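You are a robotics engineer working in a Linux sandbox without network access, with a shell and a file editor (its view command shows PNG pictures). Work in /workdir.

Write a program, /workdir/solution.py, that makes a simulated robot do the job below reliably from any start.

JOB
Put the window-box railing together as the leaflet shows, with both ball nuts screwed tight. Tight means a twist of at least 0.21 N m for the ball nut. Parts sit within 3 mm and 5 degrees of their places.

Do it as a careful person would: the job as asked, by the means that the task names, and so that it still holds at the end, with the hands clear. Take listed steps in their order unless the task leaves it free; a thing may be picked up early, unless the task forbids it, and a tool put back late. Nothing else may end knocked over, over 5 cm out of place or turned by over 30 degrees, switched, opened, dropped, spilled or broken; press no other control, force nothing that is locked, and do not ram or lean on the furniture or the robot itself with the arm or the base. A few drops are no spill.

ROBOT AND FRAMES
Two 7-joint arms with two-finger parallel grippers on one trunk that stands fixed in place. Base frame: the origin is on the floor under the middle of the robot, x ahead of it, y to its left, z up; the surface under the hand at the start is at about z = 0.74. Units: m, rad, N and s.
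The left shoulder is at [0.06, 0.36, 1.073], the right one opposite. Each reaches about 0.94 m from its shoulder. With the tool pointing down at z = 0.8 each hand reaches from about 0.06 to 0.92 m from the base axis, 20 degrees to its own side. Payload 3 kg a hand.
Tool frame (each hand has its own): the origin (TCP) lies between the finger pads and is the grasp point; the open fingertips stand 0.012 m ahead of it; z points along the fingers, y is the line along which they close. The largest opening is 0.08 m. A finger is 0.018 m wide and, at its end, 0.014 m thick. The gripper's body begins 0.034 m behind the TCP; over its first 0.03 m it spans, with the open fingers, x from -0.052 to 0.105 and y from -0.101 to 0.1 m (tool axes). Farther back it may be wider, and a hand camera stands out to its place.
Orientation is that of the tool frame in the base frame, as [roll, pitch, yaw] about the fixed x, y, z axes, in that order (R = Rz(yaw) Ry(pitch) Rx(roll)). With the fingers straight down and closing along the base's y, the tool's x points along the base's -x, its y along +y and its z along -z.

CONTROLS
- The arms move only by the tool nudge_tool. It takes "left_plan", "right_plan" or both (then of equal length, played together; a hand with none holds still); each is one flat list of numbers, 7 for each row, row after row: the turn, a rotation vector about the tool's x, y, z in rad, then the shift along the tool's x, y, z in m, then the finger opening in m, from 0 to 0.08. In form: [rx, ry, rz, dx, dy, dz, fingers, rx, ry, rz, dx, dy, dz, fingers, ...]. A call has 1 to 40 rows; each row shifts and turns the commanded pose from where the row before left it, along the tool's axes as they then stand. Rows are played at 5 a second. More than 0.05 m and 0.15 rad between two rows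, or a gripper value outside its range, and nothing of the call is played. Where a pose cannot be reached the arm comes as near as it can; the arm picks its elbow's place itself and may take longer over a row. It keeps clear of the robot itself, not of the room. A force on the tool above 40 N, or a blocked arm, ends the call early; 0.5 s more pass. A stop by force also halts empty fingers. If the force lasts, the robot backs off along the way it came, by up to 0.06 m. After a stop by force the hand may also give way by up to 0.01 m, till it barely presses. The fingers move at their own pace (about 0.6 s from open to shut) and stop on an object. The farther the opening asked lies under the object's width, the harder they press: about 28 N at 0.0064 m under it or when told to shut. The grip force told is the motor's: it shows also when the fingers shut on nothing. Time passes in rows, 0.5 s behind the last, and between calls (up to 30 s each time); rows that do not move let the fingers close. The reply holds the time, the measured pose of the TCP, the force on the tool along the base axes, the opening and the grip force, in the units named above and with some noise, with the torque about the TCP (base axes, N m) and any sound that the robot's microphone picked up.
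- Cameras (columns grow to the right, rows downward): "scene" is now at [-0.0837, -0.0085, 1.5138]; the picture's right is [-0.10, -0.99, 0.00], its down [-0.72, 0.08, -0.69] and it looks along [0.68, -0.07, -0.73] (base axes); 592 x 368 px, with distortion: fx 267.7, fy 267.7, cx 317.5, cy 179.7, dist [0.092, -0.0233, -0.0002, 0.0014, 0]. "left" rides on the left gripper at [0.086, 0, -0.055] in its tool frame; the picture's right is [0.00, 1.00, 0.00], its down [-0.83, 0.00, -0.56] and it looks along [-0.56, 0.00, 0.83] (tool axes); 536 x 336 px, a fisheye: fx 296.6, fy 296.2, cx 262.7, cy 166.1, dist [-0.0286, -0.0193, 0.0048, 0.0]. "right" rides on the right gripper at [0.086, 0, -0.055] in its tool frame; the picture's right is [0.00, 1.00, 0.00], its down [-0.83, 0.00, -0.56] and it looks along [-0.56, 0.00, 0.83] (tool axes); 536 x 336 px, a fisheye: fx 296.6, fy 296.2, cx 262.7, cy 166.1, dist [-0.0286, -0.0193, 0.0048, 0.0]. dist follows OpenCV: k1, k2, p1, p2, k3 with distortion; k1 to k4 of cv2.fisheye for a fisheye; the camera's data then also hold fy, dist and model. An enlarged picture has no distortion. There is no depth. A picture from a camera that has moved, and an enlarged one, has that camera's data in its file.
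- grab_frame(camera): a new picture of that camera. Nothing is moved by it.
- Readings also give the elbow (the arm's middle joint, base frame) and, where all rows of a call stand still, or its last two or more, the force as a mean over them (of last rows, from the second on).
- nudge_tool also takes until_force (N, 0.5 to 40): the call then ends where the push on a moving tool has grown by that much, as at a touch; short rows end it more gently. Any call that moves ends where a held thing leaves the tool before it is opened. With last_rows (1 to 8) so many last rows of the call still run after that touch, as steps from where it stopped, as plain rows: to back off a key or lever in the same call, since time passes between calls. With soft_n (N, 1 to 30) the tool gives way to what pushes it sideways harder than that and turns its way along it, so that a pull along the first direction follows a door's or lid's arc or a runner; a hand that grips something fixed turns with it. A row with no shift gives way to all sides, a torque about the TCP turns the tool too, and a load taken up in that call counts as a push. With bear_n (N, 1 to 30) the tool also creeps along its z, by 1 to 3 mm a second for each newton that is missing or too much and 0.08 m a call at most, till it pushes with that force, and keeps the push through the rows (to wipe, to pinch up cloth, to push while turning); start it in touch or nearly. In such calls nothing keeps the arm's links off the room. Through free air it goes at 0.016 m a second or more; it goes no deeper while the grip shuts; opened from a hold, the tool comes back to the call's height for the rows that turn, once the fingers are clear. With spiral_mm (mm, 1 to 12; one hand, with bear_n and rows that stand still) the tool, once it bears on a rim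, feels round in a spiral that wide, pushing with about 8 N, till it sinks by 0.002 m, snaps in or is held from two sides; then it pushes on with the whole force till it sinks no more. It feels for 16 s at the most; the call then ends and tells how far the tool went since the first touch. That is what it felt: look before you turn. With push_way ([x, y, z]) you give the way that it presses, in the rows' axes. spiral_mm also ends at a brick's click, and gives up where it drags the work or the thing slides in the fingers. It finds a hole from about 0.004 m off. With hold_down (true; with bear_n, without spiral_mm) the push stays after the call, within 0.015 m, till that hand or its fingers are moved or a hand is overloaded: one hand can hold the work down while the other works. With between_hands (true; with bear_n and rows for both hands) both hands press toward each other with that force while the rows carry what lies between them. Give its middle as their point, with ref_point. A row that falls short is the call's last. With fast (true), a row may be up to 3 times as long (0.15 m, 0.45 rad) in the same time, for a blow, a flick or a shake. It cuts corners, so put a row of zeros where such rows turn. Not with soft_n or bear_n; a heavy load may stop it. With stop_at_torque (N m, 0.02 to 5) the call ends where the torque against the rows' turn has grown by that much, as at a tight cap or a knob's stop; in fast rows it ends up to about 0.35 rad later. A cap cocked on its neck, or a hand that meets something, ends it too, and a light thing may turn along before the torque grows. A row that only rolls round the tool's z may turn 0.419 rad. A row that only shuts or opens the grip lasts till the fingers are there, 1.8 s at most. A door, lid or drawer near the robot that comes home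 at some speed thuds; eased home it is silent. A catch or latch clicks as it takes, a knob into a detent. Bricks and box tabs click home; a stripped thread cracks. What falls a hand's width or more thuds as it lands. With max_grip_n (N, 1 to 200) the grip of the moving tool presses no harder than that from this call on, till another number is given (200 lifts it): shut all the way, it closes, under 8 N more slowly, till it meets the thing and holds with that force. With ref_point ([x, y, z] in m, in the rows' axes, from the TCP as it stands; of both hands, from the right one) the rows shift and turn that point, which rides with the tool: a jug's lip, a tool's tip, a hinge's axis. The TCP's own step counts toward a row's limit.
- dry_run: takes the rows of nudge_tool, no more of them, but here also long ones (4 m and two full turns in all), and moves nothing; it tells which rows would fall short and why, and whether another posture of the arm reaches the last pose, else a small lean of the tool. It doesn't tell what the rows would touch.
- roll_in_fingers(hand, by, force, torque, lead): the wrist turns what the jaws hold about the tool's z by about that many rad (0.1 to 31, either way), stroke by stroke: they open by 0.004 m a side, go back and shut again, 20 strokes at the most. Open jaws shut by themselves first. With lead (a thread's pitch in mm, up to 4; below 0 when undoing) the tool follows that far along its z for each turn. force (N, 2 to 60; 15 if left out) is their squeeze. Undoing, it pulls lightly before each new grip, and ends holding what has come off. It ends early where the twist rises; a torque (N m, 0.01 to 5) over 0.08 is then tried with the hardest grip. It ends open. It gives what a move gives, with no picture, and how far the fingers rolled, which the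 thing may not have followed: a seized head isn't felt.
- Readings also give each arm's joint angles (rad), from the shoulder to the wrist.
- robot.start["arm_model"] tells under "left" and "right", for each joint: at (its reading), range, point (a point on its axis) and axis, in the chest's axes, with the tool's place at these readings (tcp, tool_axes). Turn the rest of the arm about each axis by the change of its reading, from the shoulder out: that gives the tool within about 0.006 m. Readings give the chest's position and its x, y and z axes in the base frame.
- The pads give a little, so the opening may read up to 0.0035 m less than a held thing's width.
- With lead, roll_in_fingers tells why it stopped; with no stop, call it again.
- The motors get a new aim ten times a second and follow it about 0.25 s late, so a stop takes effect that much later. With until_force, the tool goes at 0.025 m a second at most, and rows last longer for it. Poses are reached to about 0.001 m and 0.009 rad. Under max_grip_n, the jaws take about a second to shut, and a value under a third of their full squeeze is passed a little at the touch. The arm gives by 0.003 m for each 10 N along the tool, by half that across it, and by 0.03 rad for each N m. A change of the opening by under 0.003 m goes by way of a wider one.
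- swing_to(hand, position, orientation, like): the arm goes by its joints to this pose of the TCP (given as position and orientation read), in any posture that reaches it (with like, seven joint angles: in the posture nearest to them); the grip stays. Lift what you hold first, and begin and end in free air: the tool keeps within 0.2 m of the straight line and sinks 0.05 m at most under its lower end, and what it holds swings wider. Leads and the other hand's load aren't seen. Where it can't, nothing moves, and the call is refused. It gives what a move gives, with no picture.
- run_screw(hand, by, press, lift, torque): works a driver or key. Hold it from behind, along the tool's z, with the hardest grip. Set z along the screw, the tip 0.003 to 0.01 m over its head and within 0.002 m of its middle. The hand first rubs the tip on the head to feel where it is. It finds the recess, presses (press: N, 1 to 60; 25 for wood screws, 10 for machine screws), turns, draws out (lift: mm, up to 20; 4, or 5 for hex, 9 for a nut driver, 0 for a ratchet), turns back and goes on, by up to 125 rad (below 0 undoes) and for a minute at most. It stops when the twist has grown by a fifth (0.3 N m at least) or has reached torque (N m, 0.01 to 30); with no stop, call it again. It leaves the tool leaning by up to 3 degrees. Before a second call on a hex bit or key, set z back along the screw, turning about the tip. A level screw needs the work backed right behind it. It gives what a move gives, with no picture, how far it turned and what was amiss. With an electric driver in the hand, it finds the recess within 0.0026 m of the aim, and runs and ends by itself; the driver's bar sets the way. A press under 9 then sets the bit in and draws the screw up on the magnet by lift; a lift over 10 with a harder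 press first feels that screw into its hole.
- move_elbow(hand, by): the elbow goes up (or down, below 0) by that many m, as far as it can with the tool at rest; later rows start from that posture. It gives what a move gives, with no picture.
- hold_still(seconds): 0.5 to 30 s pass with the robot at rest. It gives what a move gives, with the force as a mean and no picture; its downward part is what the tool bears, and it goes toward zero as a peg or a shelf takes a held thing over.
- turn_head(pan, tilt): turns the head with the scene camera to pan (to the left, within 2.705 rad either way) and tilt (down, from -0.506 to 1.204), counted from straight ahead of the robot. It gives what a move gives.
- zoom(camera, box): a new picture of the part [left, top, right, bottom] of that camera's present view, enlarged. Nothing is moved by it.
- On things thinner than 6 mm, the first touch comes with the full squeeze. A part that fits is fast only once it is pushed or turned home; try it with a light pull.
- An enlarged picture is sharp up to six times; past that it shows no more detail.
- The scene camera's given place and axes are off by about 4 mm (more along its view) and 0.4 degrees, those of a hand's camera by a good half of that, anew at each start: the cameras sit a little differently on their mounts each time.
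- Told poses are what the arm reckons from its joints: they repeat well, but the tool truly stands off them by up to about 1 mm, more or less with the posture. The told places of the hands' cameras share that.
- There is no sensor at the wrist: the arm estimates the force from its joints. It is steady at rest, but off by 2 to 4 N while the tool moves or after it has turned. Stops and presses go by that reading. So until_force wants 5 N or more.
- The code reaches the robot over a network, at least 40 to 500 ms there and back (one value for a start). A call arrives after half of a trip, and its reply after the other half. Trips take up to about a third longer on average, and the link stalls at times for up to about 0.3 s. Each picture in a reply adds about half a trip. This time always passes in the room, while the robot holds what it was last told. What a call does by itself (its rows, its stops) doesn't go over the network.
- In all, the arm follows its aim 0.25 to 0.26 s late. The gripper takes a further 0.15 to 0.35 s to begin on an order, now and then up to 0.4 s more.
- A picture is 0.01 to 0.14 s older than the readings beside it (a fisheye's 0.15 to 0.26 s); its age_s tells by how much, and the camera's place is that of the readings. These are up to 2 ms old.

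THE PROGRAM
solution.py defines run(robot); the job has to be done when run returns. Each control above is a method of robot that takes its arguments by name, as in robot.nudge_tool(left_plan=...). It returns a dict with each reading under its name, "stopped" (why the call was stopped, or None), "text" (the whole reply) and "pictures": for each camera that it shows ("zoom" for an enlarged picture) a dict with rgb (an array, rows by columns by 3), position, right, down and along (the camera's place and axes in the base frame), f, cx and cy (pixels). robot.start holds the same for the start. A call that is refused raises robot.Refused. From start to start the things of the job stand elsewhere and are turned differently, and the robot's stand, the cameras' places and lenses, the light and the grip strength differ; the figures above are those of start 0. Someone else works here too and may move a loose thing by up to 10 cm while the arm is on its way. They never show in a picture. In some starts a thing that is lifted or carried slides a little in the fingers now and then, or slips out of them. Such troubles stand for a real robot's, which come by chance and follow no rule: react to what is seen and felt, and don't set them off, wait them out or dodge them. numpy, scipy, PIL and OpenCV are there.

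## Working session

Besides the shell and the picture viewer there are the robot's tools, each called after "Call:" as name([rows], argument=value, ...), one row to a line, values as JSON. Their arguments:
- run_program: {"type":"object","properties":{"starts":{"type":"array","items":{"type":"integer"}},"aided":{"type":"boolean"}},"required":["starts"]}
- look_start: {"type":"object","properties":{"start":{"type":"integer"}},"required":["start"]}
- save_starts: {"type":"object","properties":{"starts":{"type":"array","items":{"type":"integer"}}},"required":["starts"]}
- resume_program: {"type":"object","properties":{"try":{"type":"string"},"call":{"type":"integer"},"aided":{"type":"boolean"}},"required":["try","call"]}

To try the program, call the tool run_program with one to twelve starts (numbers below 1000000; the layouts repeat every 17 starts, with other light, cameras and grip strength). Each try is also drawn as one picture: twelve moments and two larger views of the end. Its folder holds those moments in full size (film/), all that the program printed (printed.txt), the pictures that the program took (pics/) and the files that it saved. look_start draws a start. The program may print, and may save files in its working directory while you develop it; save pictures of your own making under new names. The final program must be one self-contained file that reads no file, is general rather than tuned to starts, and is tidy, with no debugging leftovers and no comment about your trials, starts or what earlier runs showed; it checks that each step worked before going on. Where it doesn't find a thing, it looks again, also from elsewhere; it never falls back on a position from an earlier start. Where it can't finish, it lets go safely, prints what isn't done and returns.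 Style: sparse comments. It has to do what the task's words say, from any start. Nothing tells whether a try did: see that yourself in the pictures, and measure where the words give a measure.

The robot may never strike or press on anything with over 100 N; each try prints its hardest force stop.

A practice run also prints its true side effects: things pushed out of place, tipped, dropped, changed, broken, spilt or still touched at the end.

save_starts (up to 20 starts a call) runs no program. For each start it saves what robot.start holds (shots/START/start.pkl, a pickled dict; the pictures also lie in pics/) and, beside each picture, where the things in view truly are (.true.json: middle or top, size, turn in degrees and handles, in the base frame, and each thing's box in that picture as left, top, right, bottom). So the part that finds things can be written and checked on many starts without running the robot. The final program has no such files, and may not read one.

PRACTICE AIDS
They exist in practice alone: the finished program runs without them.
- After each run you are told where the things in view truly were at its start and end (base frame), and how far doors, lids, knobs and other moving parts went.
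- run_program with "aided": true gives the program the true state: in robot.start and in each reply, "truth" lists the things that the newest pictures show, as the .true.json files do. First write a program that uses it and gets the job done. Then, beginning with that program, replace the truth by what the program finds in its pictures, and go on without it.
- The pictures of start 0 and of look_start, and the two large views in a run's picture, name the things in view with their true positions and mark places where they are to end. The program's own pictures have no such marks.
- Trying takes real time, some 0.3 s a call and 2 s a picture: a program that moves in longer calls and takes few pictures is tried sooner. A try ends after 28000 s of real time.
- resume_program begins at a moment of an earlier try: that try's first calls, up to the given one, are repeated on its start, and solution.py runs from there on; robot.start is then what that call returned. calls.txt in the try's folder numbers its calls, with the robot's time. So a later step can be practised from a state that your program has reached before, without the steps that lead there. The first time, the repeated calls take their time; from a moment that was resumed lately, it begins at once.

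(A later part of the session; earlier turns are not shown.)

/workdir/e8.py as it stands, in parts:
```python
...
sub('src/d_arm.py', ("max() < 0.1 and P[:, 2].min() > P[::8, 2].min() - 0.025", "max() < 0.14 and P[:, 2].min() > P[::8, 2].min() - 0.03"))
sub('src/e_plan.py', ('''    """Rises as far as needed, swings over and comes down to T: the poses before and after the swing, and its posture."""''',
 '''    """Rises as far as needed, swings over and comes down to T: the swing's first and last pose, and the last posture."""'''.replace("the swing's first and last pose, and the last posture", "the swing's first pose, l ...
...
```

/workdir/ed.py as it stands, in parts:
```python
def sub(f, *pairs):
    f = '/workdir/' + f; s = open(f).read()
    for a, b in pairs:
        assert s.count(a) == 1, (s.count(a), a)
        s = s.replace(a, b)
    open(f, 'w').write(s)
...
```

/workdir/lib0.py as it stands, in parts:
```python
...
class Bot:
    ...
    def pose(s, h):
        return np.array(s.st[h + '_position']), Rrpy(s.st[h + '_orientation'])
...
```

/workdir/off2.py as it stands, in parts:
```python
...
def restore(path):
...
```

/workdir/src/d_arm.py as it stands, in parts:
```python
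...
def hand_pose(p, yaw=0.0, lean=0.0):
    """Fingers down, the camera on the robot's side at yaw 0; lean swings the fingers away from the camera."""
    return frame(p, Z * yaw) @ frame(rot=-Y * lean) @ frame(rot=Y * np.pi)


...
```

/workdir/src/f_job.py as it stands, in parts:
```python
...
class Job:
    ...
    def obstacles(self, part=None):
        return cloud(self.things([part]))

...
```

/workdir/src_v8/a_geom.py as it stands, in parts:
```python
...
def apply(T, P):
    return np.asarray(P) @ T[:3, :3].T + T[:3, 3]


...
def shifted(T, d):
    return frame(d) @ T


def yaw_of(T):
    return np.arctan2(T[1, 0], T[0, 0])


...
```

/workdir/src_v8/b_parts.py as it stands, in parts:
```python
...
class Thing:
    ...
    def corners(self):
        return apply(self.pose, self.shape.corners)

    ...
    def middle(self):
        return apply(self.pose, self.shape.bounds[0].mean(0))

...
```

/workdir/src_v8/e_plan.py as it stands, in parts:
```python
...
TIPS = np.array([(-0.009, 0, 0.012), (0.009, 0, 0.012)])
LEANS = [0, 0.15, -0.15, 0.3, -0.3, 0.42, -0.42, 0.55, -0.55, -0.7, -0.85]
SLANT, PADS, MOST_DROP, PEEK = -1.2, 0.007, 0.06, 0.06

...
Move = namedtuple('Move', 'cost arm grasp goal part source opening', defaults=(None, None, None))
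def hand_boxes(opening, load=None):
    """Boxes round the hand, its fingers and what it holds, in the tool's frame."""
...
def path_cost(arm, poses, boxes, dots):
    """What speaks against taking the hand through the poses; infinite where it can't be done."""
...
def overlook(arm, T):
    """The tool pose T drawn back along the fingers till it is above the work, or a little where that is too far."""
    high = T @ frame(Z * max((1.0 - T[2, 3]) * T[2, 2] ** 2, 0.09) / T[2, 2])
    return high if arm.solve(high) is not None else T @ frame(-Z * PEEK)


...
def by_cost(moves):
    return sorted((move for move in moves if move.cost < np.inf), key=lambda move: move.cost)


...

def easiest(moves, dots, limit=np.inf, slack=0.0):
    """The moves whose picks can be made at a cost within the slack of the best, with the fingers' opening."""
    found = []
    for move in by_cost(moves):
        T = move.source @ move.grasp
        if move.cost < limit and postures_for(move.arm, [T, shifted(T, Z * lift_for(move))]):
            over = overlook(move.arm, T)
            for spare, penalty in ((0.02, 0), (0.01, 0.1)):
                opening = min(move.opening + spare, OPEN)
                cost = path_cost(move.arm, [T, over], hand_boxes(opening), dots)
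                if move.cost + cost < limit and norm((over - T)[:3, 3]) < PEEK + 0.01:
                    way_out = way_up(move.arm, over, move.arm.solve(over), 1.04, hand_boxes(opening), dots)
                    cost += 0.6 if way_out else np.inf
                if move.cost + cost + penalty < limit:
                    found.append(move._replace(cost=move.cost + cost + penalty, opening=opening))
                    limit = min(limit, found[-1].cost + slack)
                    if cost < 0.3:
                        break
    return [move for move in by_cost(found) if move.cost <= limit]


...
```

```bash
cd /workdir && cat src/a_geom.py dbg.py off.py off2.py t55.py mk.py ed.py
```

```text
"""Assembles the window-box railing: post collars, pickets, picket collars, top rail, ball nuts, finials."""
import functools
import itertools
from collections import namedtuple

import cv2
import numpy as np
from scipy.spatial import ConvexHull
from scipy.spatial.transform import Rotation

TABLE = 0.74
X, Y, Z = np.eye(3)
norm = np.linalg.norm


# ---------------------------------------------------------------- poses (4 x 4 matrices)

def frame(p=(0, 0, 0), rot=(0, 0, 0)):
    T = np.eye(4)
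    T[:3, :3] = cv2.Rodrigues(np.array(rot, float))[0] if np.ndim(rot) == 1 else rot
    T[:3, 3] = p
    return T


def inv(T):
    return frame(-T[:3, :3].T @ T[:3, 3], T[:3, :3].T)


def apply(T, P):
    return np.asarray(P) @ T[:3, :3].T + T[:3, 3]


def rotvec(R):
    return Rotation.from_matrix(R[:3, :3]).as_rotvec()


def upright(x, y, yaw=0.0, z=TABLE):
    return frame((x, y, z), Z * yaw)


def shifted(T, d):
    return frame(d) @ T


def yaw_of(T):
    return np.arctan2(T[1, 0], T[0, 0])


def wrap(a, period=2 * np.pi):
    return (a + period / 2) % period - period / 2


def between(A, B, t):
    return frame(A[:3, 3] + t * (B[:3, 3] - A[:3, 3]), A[:3, :3] @ frame(rot=t * rotvec(inv(A) @ B))[:3, :3])


# ---------------------------------------------------------------- shapes

def square(half, z, corner=0.0, at=(0, 0)):
    a, b = np.broadcast_to(half, 2)
    if corner:
        quarter = [(a, b - corner), (a - corner, b), (corner - a, b), (-a, b - corner)]
    else:
        quarter = [(a, b), (-a, b)]
    return [(at[0] + s * x, at[1] + s * y, z) for s in (1, -1) for x, y in quarter]


def circle(r, z, at=(0, 0), n=24):
    return [(at[0] + r * np.cos(t), at[1] + r * np.sin(t), z) for t in np.arange(n) * 2 * np.pi / n]


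def turned(profile, at=(0, 0)):
    return sum((circle(r, z, at) for r, z in profile), [])


def bar(half, z0, z1, corner=0.0, at=(0, 0)):
    return square(half, z0, corner, at) + square(half, z1, corner, at)


def box_gap(P, boxes):
    return norm(np.maximum(0, np.maximum(boxes[:, 0] - P[:, None], P[:, None] - boxes[:, 1])), axis=2).min(initial=1)


class Shape:
    """Convex solids, whose outlines show in a picture, and closed lines on their faces."""

    def __init__(self, solids, marks=(), spacing=0.006):
        self.planes, ends, faces, dots, count = [], [], [], [], 0
        for points in solids:
            hull = ConvexHull(points)
            for corners in hull.points[hull.simplices]:
                n = int(2 * norm(np.ptp(corners, axis=0)) / spacing) + 1
                i, j = np.triu_indices(n + 1)
                dots.append(np.c_[i, j - i, n - j] @ corners / n)
            self.planes.append(np.unique(hull.equations.round(7), axis=0))
            for i, neighbours in enumerate(hull.neighbors):
                for j in neighbours:
                    if j > i and hull.equations[i, :3] @ hull.equations[j, :3] < 0.99995:
                        ends.append(count + np.intersect1d(hull.simplices[i], hull.simplices[j]))
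                        faces.append(hull.equations[[i, j]])
            count += len(points)
        for points in marks:
            for i in range(len(points)):
                ends.append([count + i, count + (i + 1) % len(points)])
                faces.append([[0, 0, 0, 1], [0, 0, 0, -1]])
            count += len(points)
        self.solids = [np.array(s) for s in solids]
        self.corners = np.vstack(list(solids) + list(marks))
        self.ends, self.faces = np.array(ends), np.array(faces)
        self.size = norm(np.ptp(self.corners, axis=0))
        self.bounds = np.array([[self.corners.min(0), self.corners.max(0)]])
        self.boxes = np.array([[solid.min(0), solid.max(0)] for solid in self.solids])
        dots = np.vstack([self.corners] + dots)
        self.dots = dots[np.unique((dots / (spacing, spacing, spacing / 3)).round(), axis=0, return_index=True)[1]]

    def holds(self, P):
        return np.any([(P @ planes[:, :3].T + planes[:, 3]).max(-1) <= 0 for planes in self.planes], axis=0)

    def hides(self, eye, P):
        hidden = np.zeros(len(P), bool)
        ray = P - eye
        reach = 1 - 3e-4 / norm(ray, axis=1)
        for planes in self.planes:
            outside = planes[:, :3] @ eye + planes[:, 3] + 5e-5
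            rate = ray @ planes[:, :3].T + 1e-12
            t = -outside / rate
            enter, leave = np.where(rate < 0, t, 0).max(1), np.where(rate > 0, t, 9).min(1)
            hidden |= enter < np.minimum(leave, reach)
        return hidden

    def outline(self, eye, step):
        """Edge numbers, fractions along them and points of the lines that show from eye."""
        front = self.faces @ np.append(eye, 1) > 0
        edges = np.flatnonzero(front[:, 0] != front[:, 1])
        a, b = self.corners[self.ends[edges].T]
        along = np.cumsum(norm(b - a, axis=1))
        marks = np.arange(step / 2, along[-1], step)
        k = np.searchsorted(along, marks)
        t = 1 - (along[k] - marks) / norm(b - a, axis=1)[k]
        P = a[k] + t[:, None] * (b - a)[k]
        shown = ~self.hides(eye, P)
        return edges[k][shown], t[shown], P[shown]

# ======== development only
import pickle as _pk, time as _tm, base64 as _b64, traceback as _tb, zlib as _zl
np.set_printoptions(suppress=True, linewidth=200)
_log = open('log.txt', 'w'); _S = dict(n=0, calls=0, t=0, views=[], truth=None)
def LOG(*a): print(*a, file=_log, flush=True)
def _p(T): return np.round(np.r_[T[:3, 3] * 1000, rotvec(T) * 1000], 1).tolist()
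class _Robot:
    def __init__(s, r): s._r = r; s.start = r.start; s.Refused = r.Refused
    def __getattr__(s, name):
        f = getattr(s._r, name)
        def g(**k):
            _S['calls'] += 1
            try: rep = f(**k)
            except s.Refused as e: LOG(f"  #{_S['calls']} {name} REFUSED {e}"); raise
            if rep.get('truth'): _S['truth'] = rep['truth']
            if name in ('zoom', 'hold_still', 'turn_head'): return rep
            h = k.get('hand') or ('left' if 'left_plan' in k else 'right'); _S['t'] = rep['time_s']
            skip = ('time_s', 'left_', 'right_', 'chest', 'head pan', 'left joints', 'right joints')
            extra = [l for l in rep['text'].split('\n') if not l.startswith(skip)]
            rows = len(k.get(h + '_plan', [])) // 7; opts = {a: b for a, b in k.items() if not a.endswith('_plan') and a not in ('hand', 'position', 'orientation', 'like')}
            LOG(f"  #{_S['calls']} {rep['time_s']} {name[:5]} {h[0]} {rows or ''} {opts or ''} p{rep[h + '_position']} w{rep[h + '_width']} F{rep[h + '_wrist_force']} M{rep[h + '_wrist_torque']} q{np.round(rep[h + '_joint angles'], 1)[2:].tolist()}", extra or '')
            if rep['stopped']: LOG('     STOPPED', rep['stopped'])
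            return rep
        return g
def _flush():
    for v in _S['views']:
        if v.dirty:
            im = (255 * (v.rgb / 255.) ** 0.7).astype(np.uint8)
            for uv in v.drawn:
                for u in uv: cv2.circle(im, tuple((u * 16).astype(int).tolist()), 10, (255, 0, 0), -1, cv2.LINE_AA, 4)
            cv2.imwrite(v.name + '.jpg', im[..., ::-1]); v.dirty = False
    _S['views'] = _S['views'][-3:]
_look = Arm.look
def _dbg_look(self, points, margin=0.01):
    _flush(); v = _look(self, points, margin); _S['n'] += 1
    if _S['truth']:
        c = np.mean(np.atleast_2d(points), axis=0); tt = _S['truth']; tt = tt['things'] if isinstance(tt, dict) else tt
        if 'survey' not in __import__('sys')._getframe(1).f_code.co_name: LOG('     truth', [(t['name'], t['centre'], t['yaw'], t['tilt']) for t in tt if norm((np.array(t['centre']) - c)[:2]) < 0.03 and (t['name'] != 'picket' or len(tt) < 4 or 1)])
    import sys; v.name = f"v{_S['n']:03d}_{sys._getframe(1).f_code.co_name}"; v.drawn = []; v.dirty = True; _S['views'].append(v)
    _pk.dump(dict(png=cv2.imencode('.png', v.rgb)[1], f=v.f, cx=v.centre[0] + 0.5, cy=v.centre[1] + 0.5, position=v.told[:3, 3], right=v.told[:3, 0], down=v.told[:3, 1], along=v.told[:3, 2],
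                  tool=v.tool, pose=self.pose, mount=self.mount, width=self.width, hand=self.name, q=self.joints, grip=self.grip, held=self.held and self.held.kind,
                  things=[(t.kind, t.pose) for t in _S['job'].things()], truth=_S['truth']), open(v.name + '.pkl', 'wb'))
    return v
Arm.look = _dbg_look
_refine = refine
def refine(views, shape, T, spread, reach=0.002, axes=np.eye(4)):
    U, s = _refine(views, shape, T, spread, reach, axes)
    import sys; who = sys._getframe(1).f_code.co_name; who = who if who[0] != '<' else sys._getframe(2).f_code.co_name
    if len(views) <= 2 and all(hasattr(v, 'name') and 'survey' not in v.name for v in views):
        kind = [k for k in SHAPES if SHAPES[k] is shape][0]
        for v in views: v.drawn.append(v.lines(shape, U, 5 / v.scale(apply(U, shape.corners)))[1]); v.dirty = True
        LOG(f'     fit {views[0].name} {who} {kind} d{_p(inv(axes) @ inv(T) @ U @ axes)} s {s:.2f}' + (f' like {likeness(views, Thing(kind, U)):.2f}' if kind in KIT else '') + f' cl {clarity(views[0], Thing(kind, U)):.2f}')
    return U, s
def _th(t): return f'{t.kind} {np.round(t.middle, 4)} yaw {np.degrees(yaw_of(t.pose)):.0f} tilt {np.degrees(t.tilt):.0f}'
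def _trace(name):
    f = getattr(Job, name)
    def g(self, *a, **k):
        if name == 'advance': _state(self)
        def mv(x):
            T = x.source @ x.grasp; U = None if x.goal is None else x.goal @ x.grasp
            return f'{_th(x.part)} {x.arm.name} cost {x.cost:.2f} open {x.opening:.3f} hand yaw {np.degrees(yaw_of(T)):.0f} z {T[:3, 2].round(2)}' + ('' if U is None else f' > yaw {np.degrees(yaw_of(U)):.0f} z {U[:3, 2].round(2)} at {np.round(x.goal[:3, 3], 3)}')
        d = [mv(x) if isinstance(x, Move) else _th(x) if isinstance(x, Thing) else x for x in a if isinstance(x, (Move, str, float, Thing))] if name not in ('insert', 'hang', 'set_down', 'put_back') else ''
        (name == 'is_gone' or LOG(name, *d)); t = _tm.process_time(); before = list(self.loose)
        if name == 'slide': _N.append(f'slide{a[1].round(2)};')
        if name in ('carry', 'hang') and a[0].part.fallen: _N.append(f"{name}:{a[0].part.kind}(fallen);")
        try: r = f(self, *a, **k)
        except Trouble as e:
            if name in ('advance', 'survey'):
                LOG('TROUBLE', e); _N.append(f"#{_S['calls']}:{e};"); _T.append(str(e))
                if len(_T) >= 4 and len(set(_T[-4:])) == 1 and 'slipped' not in _T[-1]: raise SystemError('repeats')
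            raise
        if name == 'inspect': LOG('   ->', round(r[0], 2), _th(r[1]), r[1].pose[:3, 2].round(2))
        if name == 'is_gone' and r: LOG('   -> GONE'); _N.append(f'gone:{a[1].kind};')
        if name == 'seated': LOG('   ->', r and _th(r))
        if name == 'find_base_again': LOG('  ', _th(self.base))
        if name == 'survey': LOG('  mounts', [_p(a.mount) for a in self.arms])
        if name in ('survey', 'look_round'):
            LOG('  missing', self.missing())
            for th in self.things() if name == 'survey' else [t for t in self.loose if t not in before]: LOG('  ', _th(th))
        return r
    setattr(Job, name, g)
_N = []; _T = []
for _n in ('survey', 'look_round', 'take', 'insert', 'seated', 'set_down', 'advance', 'carry', 'put_back', 'hang', 'inspect', 'screw', 'lower', 'recover', 'find_base_again', 'is_gone', 'slide', 'find_rail'): _trace(_n)
_let_go = Job.let_go
def _dbg_let_go(self, arm):
    T, kind = arm.pose, arm.held.kind; _let_go(self, arm); d = norm((arm.pose - T)[:3, 3])
    if d < 0.048: LOG('SHORT BACK', round(d, 3)); _N.append(f"#{_S['calls']}:back {d:.3f} {kind};")
Job.let_go = _dbg_let_go
def _state(job):
    arms = [{k: v for k, v in a.__dict__.items() if k not in ('robot', 'held')} for a in job.arms]
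    for a in arms: a['lens'] = {k: (np.zeros(v.shape, np.uint8) if k == 'rgb' else v) for k, v in a['lens'].items()}
    th = lambda t: t and (t.kind, t.pose)
    rest = {k: v for k, v in job.__dict__.items() if k not in ('robot', 'arms', 'base', 'rack', 'leaflet', 'loose', 'fitted', 'bare', 'survey', 'shore')}
    st = dict(arms=arms, base=th(job.base), rack=th(job.rack), leaflet=th(job.leaflet), loose=[th(t) for t in job.loose], fitted={k: th(t) for k, t in job.fitted.items()}, bare=job.bare > 0.5, calls=_S['calls'], n=_S['n'], rest=rest)
    open(f"s{_S['calls']:04d}.state", 'wb').write(_zl.compress(_pk.dumps(st))); LOG(f"STATE {_S['calls']} rss {__import__('resource').getrusage(0).ru_maxrss >> 10}")
def _restore(robot, blob):
    st = _pk.loads(_zl.decompress(blob)); job = Job.__new__(Job); job.robot = robot; job.arms = []; job.grasps, job.doubts, job.table, job.home = [], [], np.ones(CELLS, bool), None; job.__dict__.update(st['rest'])
    for d in st['arms']:
        a = Arm.__new__(Arm); a.__dict__.update(d); a.robot = robot; a.held = a.origin = None; job.arms.append(a)
    th = lambda t: t and Thing(*t)
    job.base, job.rack, job.leaflet = th(st['base']), th(st['rack']), th(st['leaflet']); job.loose = [th(t) for t in st['loose']]
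    job.fitted = {k: th(t) for k, t in st['fitted'].items()}; job.bare = st['bare'] * 1.0; _S['calls'], _S['n'] = st['calls'], st['n']
    job.survey = lambda: None; job.shore = cv2.distanceTransform(job.table.astype(np.uint8), cv2.DIST_L2, 3) * CELL
    return job
_init = Job.__init__
def _dbg_init(self, robot):
    if RESUME: self.__dict__.update(_restore(robot, _b64.b64decode(RESUME)).__dict__)
    else: _init(self, robot)
    _S['job'] = self
Job.__init__ = _dbg_init
_run = run
RESUME = None
def run(robot):
    t = _tm.time()
    try: _run(_Robot(robot))
    except Exception: LOG(_tb.format_exc()); print(_tb.format_exc()[-160:])
    _flush(); print(*_N, f"calls {_S['calls']} pictures {_S['n']} sim {_S['t']} real {_tm.time() - t:.0f} cpu {_tm.process_time():.0f} rss {__import__('resource').getrusage(0).ru_maxrss >> 10}")
_move = Arm.move
def _dbg_move(self, *poses, **k):
    r = _move(self, *poses, **k)
    if self.held and self.held.kind == 'rail' and self.pose[2, 3] > 0.92: LOG('     rail miss', _p(inv(poses[-1] @ self.grip) @ self.pose @ self.grip))
    return r
Arm.move = _dbg_move
_insert = Job.insert
def _dbg_insert(self, move, y):
    n = _S['n']
    try: return _insert(self, move, y)
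    finally:
        if _S['n'] - n > 1: _N.append(f"#{_S['calls']}:{move.part.kind} x{_S['n'] - n};")
Job.insert = _dbg_insert
import pickle, glob, json, sys, time, os
from PIL import Image
for _f in sorted(glob.glob('/workdir/src/*.py')): exec(compile(open(_f).read(), _f, 'exec'))
class Fake:
    def __init__(s, n): s.start = pickle.load(open(f'/workdir/shots/{n % 17}/start.pkl', 'rb'))
def loadv(f, mount=None):
    z = pickle.load(open(f, 'rb'))
    if 'png' in z: z['rgb'] = cv2.imdecode(z['png'], 1)
    v = View(z, z.get('mount') if mount is None else mount); v.z = z; v.name = os.path.basename(f)[:-4]
    if 'tool' in z: v.tool = z['tool']; v.hand = v.blockers = [(finger_shape(z['width']), v.tool)]
    return v
def draw(views, items, out, cols=3, size=536, gam=0.7):
    ims = []
    for k, v in enumerate(views):
        im = (255 * (v.rgb / 255.) ** gam).astype(np.uint8)
        for shape, T in (items(k) if callable(items) else items):
            P, uv, n = v.lines(shape, T, 4 * max(1, 536 / size) / v.scale(apply(T, shape.corners)))
            for u in uv: cv2.circle(im, tuple((u * 16).astype(int)), 8, (255, 0, 0), -1, cv2.LINE_AA, 4)
        c = np.zeros((size, size, 3), np.uint8); s = size / max(im.shape[:2]); im = cv2.resize(im, None, fx=s, fy=s, interpolation=cv2.INTER_AREA); c[:im.shape[0], :im.shape[1]] = im[:size, :size]
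        cv2.putText(c, getattr(v, 'name', ''), (4, 14), 0, 0.45, (255, 255, 0), 1); ims.append(c)
    while len(ims) % cols: ims.append(ims[0] * 0)
    Image.fromarray(np.vstack([np.hstack(ims[i:i + cols]) for i in range(0, len(ims), cols)])).save(out)
def truth(n):
    T = {}
    for c in ('scene', 'left', 'right'):
        for t in json.load(open(f'/workdir/shots/{n % 17}/pics/000_{c}.true.json'))['things']: T[(t['name'], tuple(t['centre']))] = t
    return list(T.values())
from off import *
import zlib
np.set_printoptions(suppress=True, linewidth=200)
def restore(path):
    st = pickle.loads(zlib.decompress(open(path, 'rb').read())); job = Job.__new__(Job); job.robot = None; job.arms = []; job.home = None; job.__dict__.update(st['rest'])
    for d in st['arms']:
        a = Arm.__new__(Arm); a.__dict__.update(d); a.robot = None; a.held = None; job.arms.append(a)
    th = lambda t: t and Thing(*t)
    job.base, job.rack, job.leaflet = th(st['base']), th(st['rack']), th(st['leaflet']); job.loose = [th(t) for t in st['loose']]
    job.fitted = {k: th(t) for k, t in st['fitted'].items()}; job.bare = st['bare'] * 1.0
    job.grasps, job.doubts = [], []
    if getattr(job, 'table', None) is None: job.table = np.ones(CELLS, bool)
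    job.shore = cv2.distanceTransform(job.table.astype(np.uint8), cv2.DIST_L2, 3) * CELL
    return job
from off2 import *
job = restore(sys.argv[1])
for t in job.things(): print(t.kind, (t.middle - job.base.pose[:3, 3]).round(3), round(np.degrees(t.tilt)))
parts = [p for p in job.loose if p.kind == 'picket' and p.fallen]
for way in np.array(SLIDES):
    t0 = time.time(); arm = job.slider(way)
    job.shift_railing(frame(way))
    m = easiest(shifting_moves(job.arms, parts[0]), job.obstacles(parts[0]))[:1]
    puts = ways_to_fit(job.arms, 'picket', job.place('picket', 0.112, 'entry'), cloud(job.things(parts)))
    f = easiest(fitting_moves(puts, parts[0]), job.obstacles(parts[0]))[:1]
    job.shift_railing(frame(-way))
    print(way, arm and arm.name, m and round(m[0].cost, 2), f and round(f[0].cost, 2), f'{time.time() - t0:.0f}s')
import sys, glob, base64
s = ''.join(open(f).read() for f in sorted(glob.glob('/workdir/src/*.py')))
if 'final' not in sys.argv:
    s += open('/workdir/dbg.py').read()
    for a in sys.argv[1:]:
        s += f"\nRESUME = {base64.b64encode(open(a, 'rb').read())!r}\n" if a.endswith('.state') else open(a).read()
open('/workdir/solution.py', 'w').write(s); compile(s, 'solution.py', 'exec')
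def sub(f, *pairs):
    f = '/workdir/' + f; s = open(f).read()
    for a, b in pairs:
        assert s.count(a) == 1, (s.count(a), a)
        s = s.replace(a, b)
    open(f, 'w').write(s)
def cut(f, start, end, new):
    f = '/workdir/' + f; s = open(f).read(); assert s.count(start) == 1, (s.count(start), start)
    a = s.index(start); b = s.index(end, a + 1) if end else len(s)
    open(f, 'w').write(s[:a] + new + s[b:])
```

```bash
cd /workdir && python3 t55.py runs/041_start70/s0302.state; ls runs/041_start70 | tr '\n' ' '; cat runs/041_start70/printed.txt
```

```text
base [-0.    -0.     0.103] 0
rack [-0.024  0.333  0.02 ] 0
leaflet [ 0.289 -0.35   0.128] 0
rail [-0.045  0.48   0.007] 0
picket collar [-0.07  -0.358  0.008] 0
picket collar [-0.219 -0.221  0.008] 0
picket collar [-0.149 -0.285  0.008] 0
picket collar [ 0.153 -0.327  0.008] 0
finial [ 0.109 -0.442  0.028] 0
finial [ 0.105 -0.01   0.028] 0
finial [-0.218 -0.051  0.028] 0
finial [-0.127 -0.378  0.028] 0
ball nut [-0.051 -0.292  0.019] 0
finial [-0.17  -0.221  0.028] 0
ball nut [-0.132 -0.471  0.019] 0
picket collar [-0.195  0.165  0.008] 0
picket [-0.063  0.033 -0.   ] 90
post collar [-0.    -0.174  0.055] 0
post collar [-0.001  0.176  0.055] 0
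picket [ 0.    -0.112  0.111] 0
picket [ 0.    -0.056  0.111] 0
picket [0.    0.    0.111] 0
picket [-0.001  0.056  0.11 ] 1
[-0.07  0.    0.  ] None [] [] 6s
[-0.11  0.    0.  ] None [] [] 6s
[0.06 0.   0.  ] None 0.4 0.39 1s
[0.09 0.   0.  ] None 0.0 0.0 1s
[0.   0.07 0.  ] None [] [] 6s
[ 0.   -0.07  0.  ] None [] [] 6s
calls.txt film film.png log.txt pics printed.txt s0065.state s0086.state s0108.state s0122.state s0135.state s0154.state s0171.state s0189.state s0206.state s0220.state s0236.state s0247.state s0271.state s0285.state s0302.state s0308.state s0313.state s0318.state solution.py v001_survey_view.jpg v001_survey_view.pkl v002_survey_view.jpg v002_survey_view.pkl v003_survey_view.jpg v003_survey_view.pkl v004_survey_view.jpg v004_survey_view.pkl v005_survey_view.jpg v005_survey_view.pkl v006_get_bearings.jpg v006_get_bearings.pkl v007_get_bearings.jpg v007_get_bearings.pkl v008_get_bearings.jpg v008_get_bearings.pkl v009_get_bearings.jpg v009_get_bearings.pkl v010_get_bearings.jpg v010_get_bearings.pkl v011_survey_view.jpg v011_survey_view.pkl v012_survey_view.jpg v012_survey_view.pkl v013_survey_view.jpg v013_survey_view.pkl v014_survey_view.jpg v014_survey_view.pkl v015_get_bearings.jpg v015_get_bearings.pkl v016_get_bearings.jpg v016_get_bearings.pkl v017_get_bearings.jpg v017_get_bearings.pkl v018_get_bearings.jpg v018_get_bearings.pkl v019_get_bearings.jpg v019_get_bearings.pkl v020_aim.jpg v020_aim.pkl v021_sight.jpg v021_sight.pkl v022_seated.jpg v022_seated.pkl v023_aim.jpg v023_aim.pkl v024_sight.jpg v024_sight.pkl v025_seated.jpg v025_seated.pkl v026_aim.jpg v026_aim.pkl v027_aim.jpg v027_aim.pkl v028_aim.jpg v028_aim.pkl v029_sight.jpg v029_sight.pkl v030_seated.jpg v030_seated.pkl v031_aim.jpg v031_aim.pkl v032_sight.jpg v032_sight.pkl v033_seated.jpg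 v033_seated.pkl v034_aim.jpg v034_aim.pkl v035_sight.jpg v035_sight.pkl v036_seated.jpg v036_seated.pkl v037_aim.jpg v037_aim.pkl v038_survey_view.jpg v038_survey_view.pkl v039_inspect.jpg v039_inspect.pkl v040_inspect.jpg v040_inspect.pkl v041_survey_view.jpg v041_survey_view.pkl v042_aim.jpg v042_aim.pkl v043_survey_view.jpg v043_survey_view.pkl v044_survey_view.jpg v044_survey_view.pkl v045_survey_view.jpg v045_survey_view.pkl v046_inspect.jpg v046_inspect.pkl v047_inspect.jpg v047_inspect.pkl v048_aim.jpg v048_aim.pkl v049_sight.jpg v049_sight.pkl v050_seated.jpg v050_seated.pkl v051_aim.jpg v051_aim.pkl v052_survey_view.jpg v052_survey_view.pkl v053_inspect.jpg v053_inspect.pkl v054_inspect.jpg v054_inspect.pkl v055_aim.jpg v055_aim.pkl v056_survey_view.jpg v056_survey_view.pkl v057_inspect.jpg v057_inspect.pkl v058_inspect.jpg v058_inspect.pkl v059_inspect.jpg v059_inspect.pkl v060_survey_view.jpg v060_survey_view.pkl v061_inspect.jpg v061_inspect.pkl v062_inspect.jpg v062_inspect.pkl v063_survey_view.jpg v063_survey_view.pkl v064_inspect.jpg v064_inspect.pkl v065_inspect.jpg v065_inspect.pkl v066_aim.jpg v066_aim.pkl v067_aim.jpg v067_aim.pkl v068_survey_view.jpg v068_survey_view.pkl v069_inspect.jpg v069_inspect.pkl v070_inspect.jpg v070_inspect.pkl v071_survey_view.jpg v071_survey_view.pkl v072_inspect.jpg v072_inspect.pkl v073_inspect.jpg v073_inspect.pkl v074_survey_view.jpg v074_survey_view.pkl v075_inspect.jpg v075_inspect.pkl v076_inspect.jpg v076_inspect.pkl -1]: raise SystemError('repeats')
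                                                                            ^^^^^^^^^^^^^^^^^^^^^^^^^^^^
SystemError: repeats

#197:a picket slipped out of the fingers; #209:a picket is not where it was; #242:a picket is not where it was; #255:the grasp missed a picket collar; #302:no picket can be reached; #308:no picket can be reached; #313:no picket can be reached; #318:no picket can be reached; calls 318 pictures 76 sim 701.1 real 1094 cpu 247 rss 451
```

```bash
cd /workdir && cat lg.py && python3 lg.py 041_start70 225 310 | cut -c1-230 | head -150
```

```text
import sys, re
f, a, b = sys.argv[1], int(sys.argv[2]), int(sys.argv[3]); n = 0; ref = 0
for l in open(f'/workdir/runs/{f}/log.txt'):
    m = re.match(r'  #(\d+)', l)
    if m: n = int(m.group(1))
    if a <= n <= b:
        if 'REFUSED' in l:
            ref += 1
            if ref > 1: continue
        elif m and 'nudge' not in l: ref = 0
        if l.startswith(('     STOPPED', 'STATE')) or (l.startswith('     truth') and 't' not in sys.argv[4:]): continue
        if m and 'q' in sys.argv[4:] and not ('stopped' in l or 'heard' in l or 'REFUSED' in l): continue
        l = re.sub(r' M\[.*?\]', '', l) if 'm' not in sys.argv[4:] else l
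        l = re.sub(r"stopped in row (\d+) \(\w+ hand\): (.{25}).*", r'STOP\1 \2', l).replace("'until_force': ", 'uf').replace("'max_grip_n': ", 'g').replace(', ', ',').replace('nudge ', '').replace('np.float64', '')
        print(re.sub(r' +', ' ', l.strip())[:190])
#225 444.0 l 3 {uf8} p[0.5682,0.2804,0.9368] w0.0316 F[-0.4,1.3,0.3] q[0.0,2.3,0.0,0.7,-1.6]
#226 445.6 l 2 {g200} p[0.5683,0.2805,0.9364] w0.0119 F[-0.1,1.6,0.2] q[0.0,2.3,0.0,0.7,-1.6]
#227 447.0 l 4 p[0.5684,0.2804,0.9859] w0.0119 F[-0.5,-0.1,-5.2] q[0.0,2.3,0.0,0.8,-1.6]
insert
#228 452.7 l 23 p[0.5894,0.0065,1.0006] w0.0119 F[-2.4,-0.1,-3.1] q[0.2,1.8,-0.1,1.0,0.6]
fit v049_sight measure picket d[-0.7,0.6,-0.5,-18.9,-0.1,0.0] s 0.94 like 0.84 cl 0.81
fit v049_sight measure picket d[-0.5,-1.7,1.6,-12.9,1.8,-0.3] s 0.75 like 0.86 cl 0.79
fit v049_sight sight base d[-0.3,0.3,-0.0,-0.0,-0.0,1.2] s 0.68 cl 0.57
#231 455.0 l 1 p[0.5886,0.0054,0.9857] w0.0119 F[-3.3,0.0,-2.5] q[0.2,1.8,-0.1,0.9,0.7]
#232 457.5 l 10 {uf10} p[0.5885,0.0055,0.9395] w0.0119 F[-0.3,0.4,2.8] q[0.2,1.9,-0.1,0.9,0.7]
#233 459.3 l 2 {g200} p[0.5883,0.0055,0.9396] w0.0228 F[0.4,-0.4,-0.4] q[0.2,1.9,-0.1,0.8,0.7]
#234 460.3 l 2 p[0.5874,0.0058,0.9914] w0.0228 F[0.2,-0.1,-0.4] q[0.2,1.8,-0.1,1.0,0.7]
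seated picket 0.056
fit v050_seated seated picket d[-0.0,-0.1,-1.0,-1.6,-9.9,4.6] s 0.97 like 0.92 cl 0.84
-> picket [0.5888 0.0064 0.8505] yaw 0 tilt 1
advance picket 0.112
take picket [0.517 0.0037 0.7781] yaw 3 tilt 109 right cost 0.68 open 0.032 hand yaw -87 z [-0.01 0.15 -0.99]
#237 464.5 swing l p[0.5605,0.4215,1.1053] w0.0228 F[0.7,-0.2,-1.1] q[0.1,2.2,-0.1,1.1,0.2]
#238 466.5 swing l p[0.2996,0.6201,1.1498] w0.0228 F[1.3,-1.1,-1.5] q[0.0,2.5,0.0,1.3,-0.2]
#239 469.3 swing r p[0.5524,-0.3768,1.1018] w0.0405 F[0.7,-1.4,2.4] q[0.0,2.2,0.1,1.1,-0.6]
#240 472.1 swing r p[0.5132,0.0532,0.9952] w0.0405 F[0.1,-3.3,5.2] q[-0.0,2.0,0.2,0.8,-1.0]
fit v051_aim aim picket d[0.6,-0.0,-0.1,0.0,-8.2,-0.0] s 0.34 like -0.03 cl 0.04
TROUBLE a picket is not where it was
recover
look_round
#243 476.3 swing r p[0.4717,0.0038,1.0695] w0.0405 F[-1.2,-2.3,-0.1] q[-0.0,1.9,0.2,1.4,0.6]
inspect picket [ 0.5229 -0.0198 0.7445] yaw -0 tilt 90
-> 0.72 picket [ 0.5239 -0.0184 0.741 ] yaw -0 tilt 90 [-0.01 -1. 0. ]
missing {}
picket [ 0.5239 -0.0184 0.741 ] yaw -0 tilt 90
advance picket 0.112
carry picket collar [ 0.5199 -0.1297 0.7484] yaw -90 tilt 0 right cost 1.63 open 0.080 hand yaw -150 z [ 0.13 0.07 -0.99] > yaw 0 z [-0.15 -0. -0.99] at [0.395 0.115 0.74 ] picket collar [0.
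take picket collar [ 0.5199 -0.1297 0.7484] yaw -90 tilt 0 right cost 1.63 open 0.080 hand yaw -150 z [ 0.13 0.07 -0.99] > yaw 0 z [-0.15 -0. -0.99] at [0.395 0.115 0.74 ]
#248 513.2 swing r p[0.4794,-0.1335,0.9944] w0.0405 F[-1.2,-2.5,2.5] q[-0.0,2.5,0.0,0.6,-0.0]
fit v055_aim settle picket collar d[0.5,0.1,-0.0,-0.0,-0.0,-94.0] s 0.70 like 0.76 cl 0.51
#251 516.5 r 7 p[0.511,-0.1191,0.8052] w0.0796 F[-1.2,0.1,1.6] q[-0.1,2.4,-0.2,0.2,0.5]
#252 519.2 r 3 {uf8} p[0.5168,-0.119,0.7635] w0.0796 F[1.3,-0.5,-0.7] q[-0.1,2.4,-0.2,0.1,0.5] ["STOP3 the force on the tool cha
#253 520.2 r 1 {uf8} p[0.5166,-0.1188,0.7634] w0.0796 F[-0.5,-1.7,0.5] q[-0.1,2.4,-0.2,0.1,0.5] ["STOP1 the force on the tool cha
#254 521.2 r 2 {g200} p[0.5166,-0.1187,0.7634] w0.0796 F[-0.8,-1.9,0.2] q[-0.1,2.4,-0.2,0.1,0.5]
#255 523.4 r 8 p[0.4819,-0.1233,0.9949] w0.0796 F[0.6,0.4,-1.1] q[-0.0,2.5,-0.1,0.7,0.5]
TROUBLE the grasp missed a picket collar
recover
look_round
#256 525.1 swing r p[0.4745,-0.1353,1.0702] w0.0796 F[-0.6,0.1,1.5] q[-0.1,2.1,0.1,1.4,0.4]
inspect picket collar [ 0.5197 -0.1376 0.7484] yaw 67 tilt 0
fit v057_inspect settle picket collar d[-0.2,-0.3,-0.0,0.0,-0.0,-12.8] s 0.97 like 0.70 cl 0.88
fit v057_inspect settle picket collar d[-1.3,-0.0,-0.0,0.0,-0.0,-13.3] s 0.64 like 0.53 cl 0.42
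fit v057_inspect settle picket collar d[-0.7,-0.4,-0.0,0.0,-0.0,-15.1] s 0.51 like 0.68 cl 0.60
fit v057_inspect settle picket collar d[-0.0,-0.1,-0.0,0.0,-0.0,-12.0] s 0.50 like 0.68 cl 0.76
-> 0.97 picket collar [ 0.5195 -0.1378 0.7484] yaw 66 tilt 0 [-0. -0. 1.]
inspect picket [ 0.5268 -0.0181 0.7451] yaw 1 tilt 90
-> 0.42 picket [ 0.5265 -0.0181 0.7456] yaw 1 tilt 90 [ 0.02 -1. 0. ]
#262 533.5 swing r p[0.4753,-0.0344,1.0696] w0.0796 F[0.6,-1.6,-0.9] q[-0.0,1.9,0.2,1.4,0.6]
inspect picket [ 0.5262 -0.0183 0.7461] yaw 1 tilt 89
-> 0.38 picket [ 0.5262 -0.0181 0.7461] yaw 1 tilt 89 [ 0.02 -1. 0.01]
#267 542.1 swing r p[0.4758,-0.2341,1.07] w0.0796 F[1.7,0.2,0.8] q[-0.0,2.2,0.1,1.4,0.2]
inspect picket [ 0.5274 -0.0183 0.7405] yaw -1 tilt 90
-> 0.61 picket [ 0.5265 -0.0167 0.7397] yaw -0 tilt 90 [-0. -1. 0.01]
missing {}
picket collar [ 0.5195 -0.1378 0.7484] yaw 66 tilt 0
picket [ 0.5265 -0.0167 0.7397] yaw -0 tilt 90
advance picket 0.112
carry picket collar [ 0.5195 -0.1378 0.7484] yaw 66 tilt 0 right cost 1.54 open 0.055 hand yaw -159 z [ 0.28 0.11 -0.96] > yaw 0 z [-0.3 -0. -0.96] at [0.395 0.115 0.74 ] picket collar [0.39
take picket collar [ 0.5195 -0.1378 0.7484] yaw 66 tilt 0 right cost 1.54 open 0.055 hand yaw -159 z [ 0.28 0.11 -0.96] > yaw 0 z [-0.3 -0. -0.96] at [0.395 0.115 0.74 ]
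#272 577.8 swing r p[0.4549,-0.1633,0.9788] w0.0796 F[1.9,0.2,1.6] q[0.0,2.7,-0.0,0.4,0.1]
fit v066_aim settle picket collar d[0.3,0.5,-0.0,0.0,-0.0,-2.1] s 0.86 like 0.79 cl 0.90
#275 581.1 r 7 p[0.5033,-0.1438,0.8033] w0.0544 F[-0.7,-0.2,1.7] q[-0.1,2.6,-0.4,-0.1,0.4]
#276 583.7 r 3 {uf8} p[0.5175,-0.1396,0.7567] w0.0544 F[0.9,0.1,-0.4] q[-0.1,2.5,-0.3,-0.2,0.4]
#277 584.4 r 1 {uf8} p[0.5182,-0.1382,0.756] w0.0544 F[-0.5,0.2,0.9] q[-0.1,2.5,-0.3,-0.2,0.4]
#278 586.3 r 2 {g200} p[0.5181,-0.138,0.7559] w0.0357 F[-0.3,0.6,1.0] q[-0.1,2.5,-0.3,-0.2,0.4]
#279 587.3 r 2 p[0.5177,-0.1382,0.7713] w0.0357 F[-0.1,-0.1,-2.0] q[-0.1,2.5,-0.4,-0.2,0.4]
set_down
#280 596.5 r 40 p[0.3957,0.115,0.8064] w0.0357 F[1.0,-1.6,1.2] q[0.3,2.0,-0.3,0.7,-1.0]
#281 599.0 r 10 p[0.3957,0.1149,0.8063] w0.0357 F[1.8,-2.1,3.6] q[0.6,1.9,-0.2,0.8,-2.1]
#282 599.8 r 1 p[0.3949,0.1151,0.7959] w0.0357 F[1.4,-1.9,4.2] q[0.6,1.9,-0.3,0.8,-2.1]
#283 602.5 r 9 {uf7} p[0.3958,0.1157,0.756] w0.0357 F[1.4,-0.9,-1.1] q[0.6,1.9,-0.3,0.8,-2.1] ["STOP9 the force on the tool cha
#284 603.7 r 2 {g200} p[0.3958,0.1157,0.756] w0.0469 F[1.0,-0.8,-1.7] q[0.6,1.9,-0.3,0.8,-2.1]
#285 604.7 r 2 p[0.4121,0.1153,0.8085] w0.0469 F[-0.8,-0.7,-1.1] q[0.6,1.9,-0.3,0.9,-2.1]
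advance picket 0.112
carry rail [ 0.4519 -0.0122 0.747 ] yaw -1 tilt 0 left cost 0.25 open 0.049 hand yaw 89 z [-0. -0. -1.] > yaw -180 z [ 0. 0. -1.] at [0.545 0.43 0.74 ] rail [0.5447 0.4303 0.747 ] yaw 90 til
take rail [ 0.4519 -0.0122 0.747 ] yaw -1 tilt 0 left cost 0.25 open 0.049 hand yaw 89 z [-0. -0. -1.] > yaw -180 z [ 0. 0. -1.] at [0.545 0.43 0.74 ]
#286 614.7 r 5 p[0.412,0.1152,0.9994] w0.0469 F[-1.2,-0.3,-0.8] q[0.8,1.8,-0.1,1.2,-2.2]
#287 616.9 swing r p[0.5404,-0.3351,1.0741] w0.0469 F[-0.7,0.7,-3.6] q[0.3,2.2,-0.0,1.3,-1.2]
#288 618.9 swing r p[0.3,-0.6205,1.1501] w0.0469 F[-2.3,3.1,-7.2] q[0.0,2.5,0.0,1.3,-0.2]
#289 621.2 swing l p[0.5152,0.3749,1.0936] w0.0228 F[1.7,-0.1,-0.9] q[0.0,2.3,0.0,1.1,-0.5]
#290 623.3 swing l p[0.4515,-0.0124,1.0001] w0.0228 F[3.8,1.8,-1.2] q[0.2,2.2,-0.0,0.9,-0.8]
fit v067_aim settle rail d[0.4,-0.1,0.0,-0.0,0.0,0.6] s 0.75 like 0.72 cl 0.87
#293 626.8 l 7 p[0.4505,-0.0127,0.8077] w0.05 F[3.1,0.8,0.4] q[0.1,2.2,-0.1,0.5,-0.7]
#294 629.4 l 3 {uf8} p[0.4513,-0.0126,0.7572] w0.05 F[-1.1,-0.5,0.3] q[0.1,2.2,-0.2,0.4,-0.7]
#295 631.3 l 2 {g200} p[0.4515,-0.0125,0.7573] w0.0299 F[-0.8,-0.7,-0.4] q[0.1,2.2,-0.2,0.4,-0.7]
#296 632.2 l 2 p[0.4514,-0.0124,0.7722] w0.0299 F[-0.4,-0.1,-6.3] q[0.1,2.2,-0.2,0.4,-0.7]
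set_down
#297 652.9 l 40 p[0.5462,0.4199,0.8513] w0.0299 F[-1.3,-1.8,-5.1] q[-0.2,2.4,0.1,0.5,-0.2]
#298 653.9 l 2 p[0.5461,0.4299,0.8095] w0.0299 F[-2.3,-1.8,-4.1] q[-0.2,2.4,0.1,0.4,-0.2]
#299 654.6 l 1 p[0.5446,0.4304,0.7969] w0.0299 F[-3.0,-2.6,-4.1] q[-0.1,2.4,0.2,0.4,-0.3]
#300 657.4 l 9 {uf7} p[0.5447,0.4305,0.7572] w0.0299 F[1.5,2.2,-3.6] q[-0.1,2.4,0.2,0.3,-0.3] ["STOP9 the force on the tool cha
#301 658.8 l 2 {g200} p[0.5447,0.4305,0.7573] w0.0408 F[1.1,2.3,-0.3] q[-0.1,2.4,0.2,0.3,-0.3]
#302 659.8 l 2 p[0.5449,0.4299,0.8125] w0.0408 F[1.5,1.2,-1.2] q[-0.2,2.4,0.1,0.4,-0.2]
advance picket 0.112
TROUBLE no picket can be reached
recover
look_round
#303 668.9 l 5 p[0.5447,0.4303,0.9999] w0.0799 F[1.6,1.1,-1.1] q[-0.2,2.4,-0.0,0.9,-0.1]
#304 671.4 swing l p[0.482,-0.0164,1.0703] w0.0799 F[0.1,1.4,-1.3] q[0.1,1.8,0.2,1.4,0.6]
inspect picket [ 0.527 -0.0189 0.7451] yaw 1 tilt 90
-> 0.66 picket [ 0.5274 -0.0185 0.744 ] yaw 1 tilt 90 [ 0.02 -1. 0.01]
missing {}
picket [ 0.5274 -0.0185 0.744 ] yaw 1 tilt 90
advance picket 0.112
TROUBLE no picket can be reached
recover
look_round
#309 686.8 swing l p[0.482,-0.0182,1.0701] w0.0799 F[1.1,1.6,-1.4] q[0.1,1.8,0.2,1.4,0.6]
inspect picket [ 0.5271 -0.0191 0.745 ] yaw 1 tilt 90
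-> 0.66 picket [ 0.5273 -0.0187 0.7442] yaw 1 tilt 89 [ 0.02 -1. 0.01]
missing {}
picket [ 0.5273 -0.0187 0.7442] yaw 1 tilt 89
advance picket 0.112
TROUBLE no picket can be reached
recover
look_round
```

```bash
cd /workdir && cp -r src src_v9 && cat > e11.py <<'EOF'
from ed import *
sub('src/e_plan.py', ('''def easiest(moves, dots, limit=np.inf, slack=0.0):''', '''def dragging_moves(arms, part, way, dots):
    """Moves that lay both fingertips on a long part and draw it over the table; their grasp is the tool's pose."""
    axis = part.pose[:3, np.argmax(np.ptp(part.shape.corners, axis=0))]
    top, moves = part.middle + Z * (part.corners[:, 2].max() - part.middle[2]), []
    for arm, turn, lean in itertools.product(arms, (0, np.pi), LEANS):
        T = hand_pose(top, np.arctan2(-axis[0], axis[1]) + turn, lean)
        T = shifted(T, top - min(apply(T, TIPS), key=lambda tip: tip[2]))
        poses = [overlook(arm, T), T, shifted(T, way), shifted(T, way + Z * 0.03)]
        moves.append(Move(abs(lean) + path_cost(arm, poses, hand_boxes(DRAG_OPENING), dots), arm, T, None, part))
    return by_cost(moves)


def easiest(moves, dots, limit=np.inf, slack=0.0):'''),
("SLANT, PADS, MOST_DROP, PEEK = -1.2, 0.007, 0.06, 0.06", "SLANT, PADS, MOST_DROP, PEEK, DRAG_OPENING = -1.2, 0.007, 0.06, 0.06, 0.05"))
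EOF
python3 e11.py && cat > t56.py <<'EOF'
from off2 import *
job = restore(sys.argv[1])
part = [p for p in job.loose if p.kind == 'picket' and p.fallen][0]
part.pose[2, 3] = 0.746
t0 = time.time()
for m in dragging_moves(job.arms, part, -0.07 * X, job.obstacles(part)): print(m.arm.name, round(m.cost, 2), m.grasp[:3, 3].round(3), m.grasp[:3, 2].round(2), np.degrees(yaw_of(m.grasp)).round())
print(time.time() - t0)
EOF
python3 t56.py runs/041_start70/s0302.state; cat exp15.py
```

```text
right 0.4 [ 0.532 -0.017  0.767] [ 0.3  -0.   -0.96] 180.0
left 0.4 [ 0.532 -0.017  0.767] [ 0.3  -0.   -0.96] 180.0
left 0.66 [ 0.534 -0.017  0.766] [ 0.15 -0.   -0.99] 180.0
right 0.77 [ 0.526 -0.017  0.768] [ 0.64 -0.   -0.76] -0.0
left 0.78 [ 0.526 -0.017  0.768] [ 0.64 -0.   -0.76] -0.0
0.8324031829833984

def run(robot):
    arm = Arm(robot, 'right') if 'arm_model' in robot.start and 'right' in robot.start['pictures'] else None
    st = _pk.loads(_zl.decompress(_b64.b64decode(RESUME)))
    arm = Arm.__new__(Arm); arm.__dict__.update(st['arms'][0]); arm.robot = robot; arm.held = None; arm.note(robot.start)
    base = Thing(*st['base']); a = arm.joints.copy(); last = [robot.start['time_s']]
    def measure(tag):
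        views = [View(robot.zoom(camera='scene', box=[220, 120, 380, 240])['pictures']['zoom'])]
        pose, s = settle(views, base, 0.03, 0.002, (-0.02, 0, 0.02)); print(tag, 'base', pose[:2, 3].round(4), round(s, 2))
    def swing(q):
        T = arm.forward(q)[0]; t = last[0]; q0 = arm.joints.copy()
        r = arm.call('swing_to', hand='right', position=T[:3, 3].tolist(), like=q.tolist(), orientation=Rotation.from_matrix(T[:3, :3]).as_euler('xyz').tolist())
        last[0] = r['time_s']
        if np.abs(q - q0).max() < 1: return
        P = np.array([arm.forward(q0 + s * (q - q0))[0][:3, 3] for s in np.linspace(0, 1, 30)]); d = (P[-1] - P[0]) / norm(P[-1] - P[0])
        print('  swing', round(r['time_s'] - t, 1), 's, max joint', np.abs(q - q0).max().round(2), 'bulge', norm(np.cross(P - P[0], d), axis=1).max().round(3), 'miss', np.abs(arm.joints - q).max().round(3), r['stopped'], [l for l in r['text'].split('\n') if not l.startswith(('time_s', 'left', 'right_', 'chest', 'head', 'right joints'))])
    b = arm.solve(hand_pose((0.3, -0.62, 1.15), -0.6))
    swing(b); measure('after whole')
    for k in range(3):
        for s in (2 / 3, 1 / 3, 0): swing(a + s * (b - a))
        swing(b); measure('after whole')
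```

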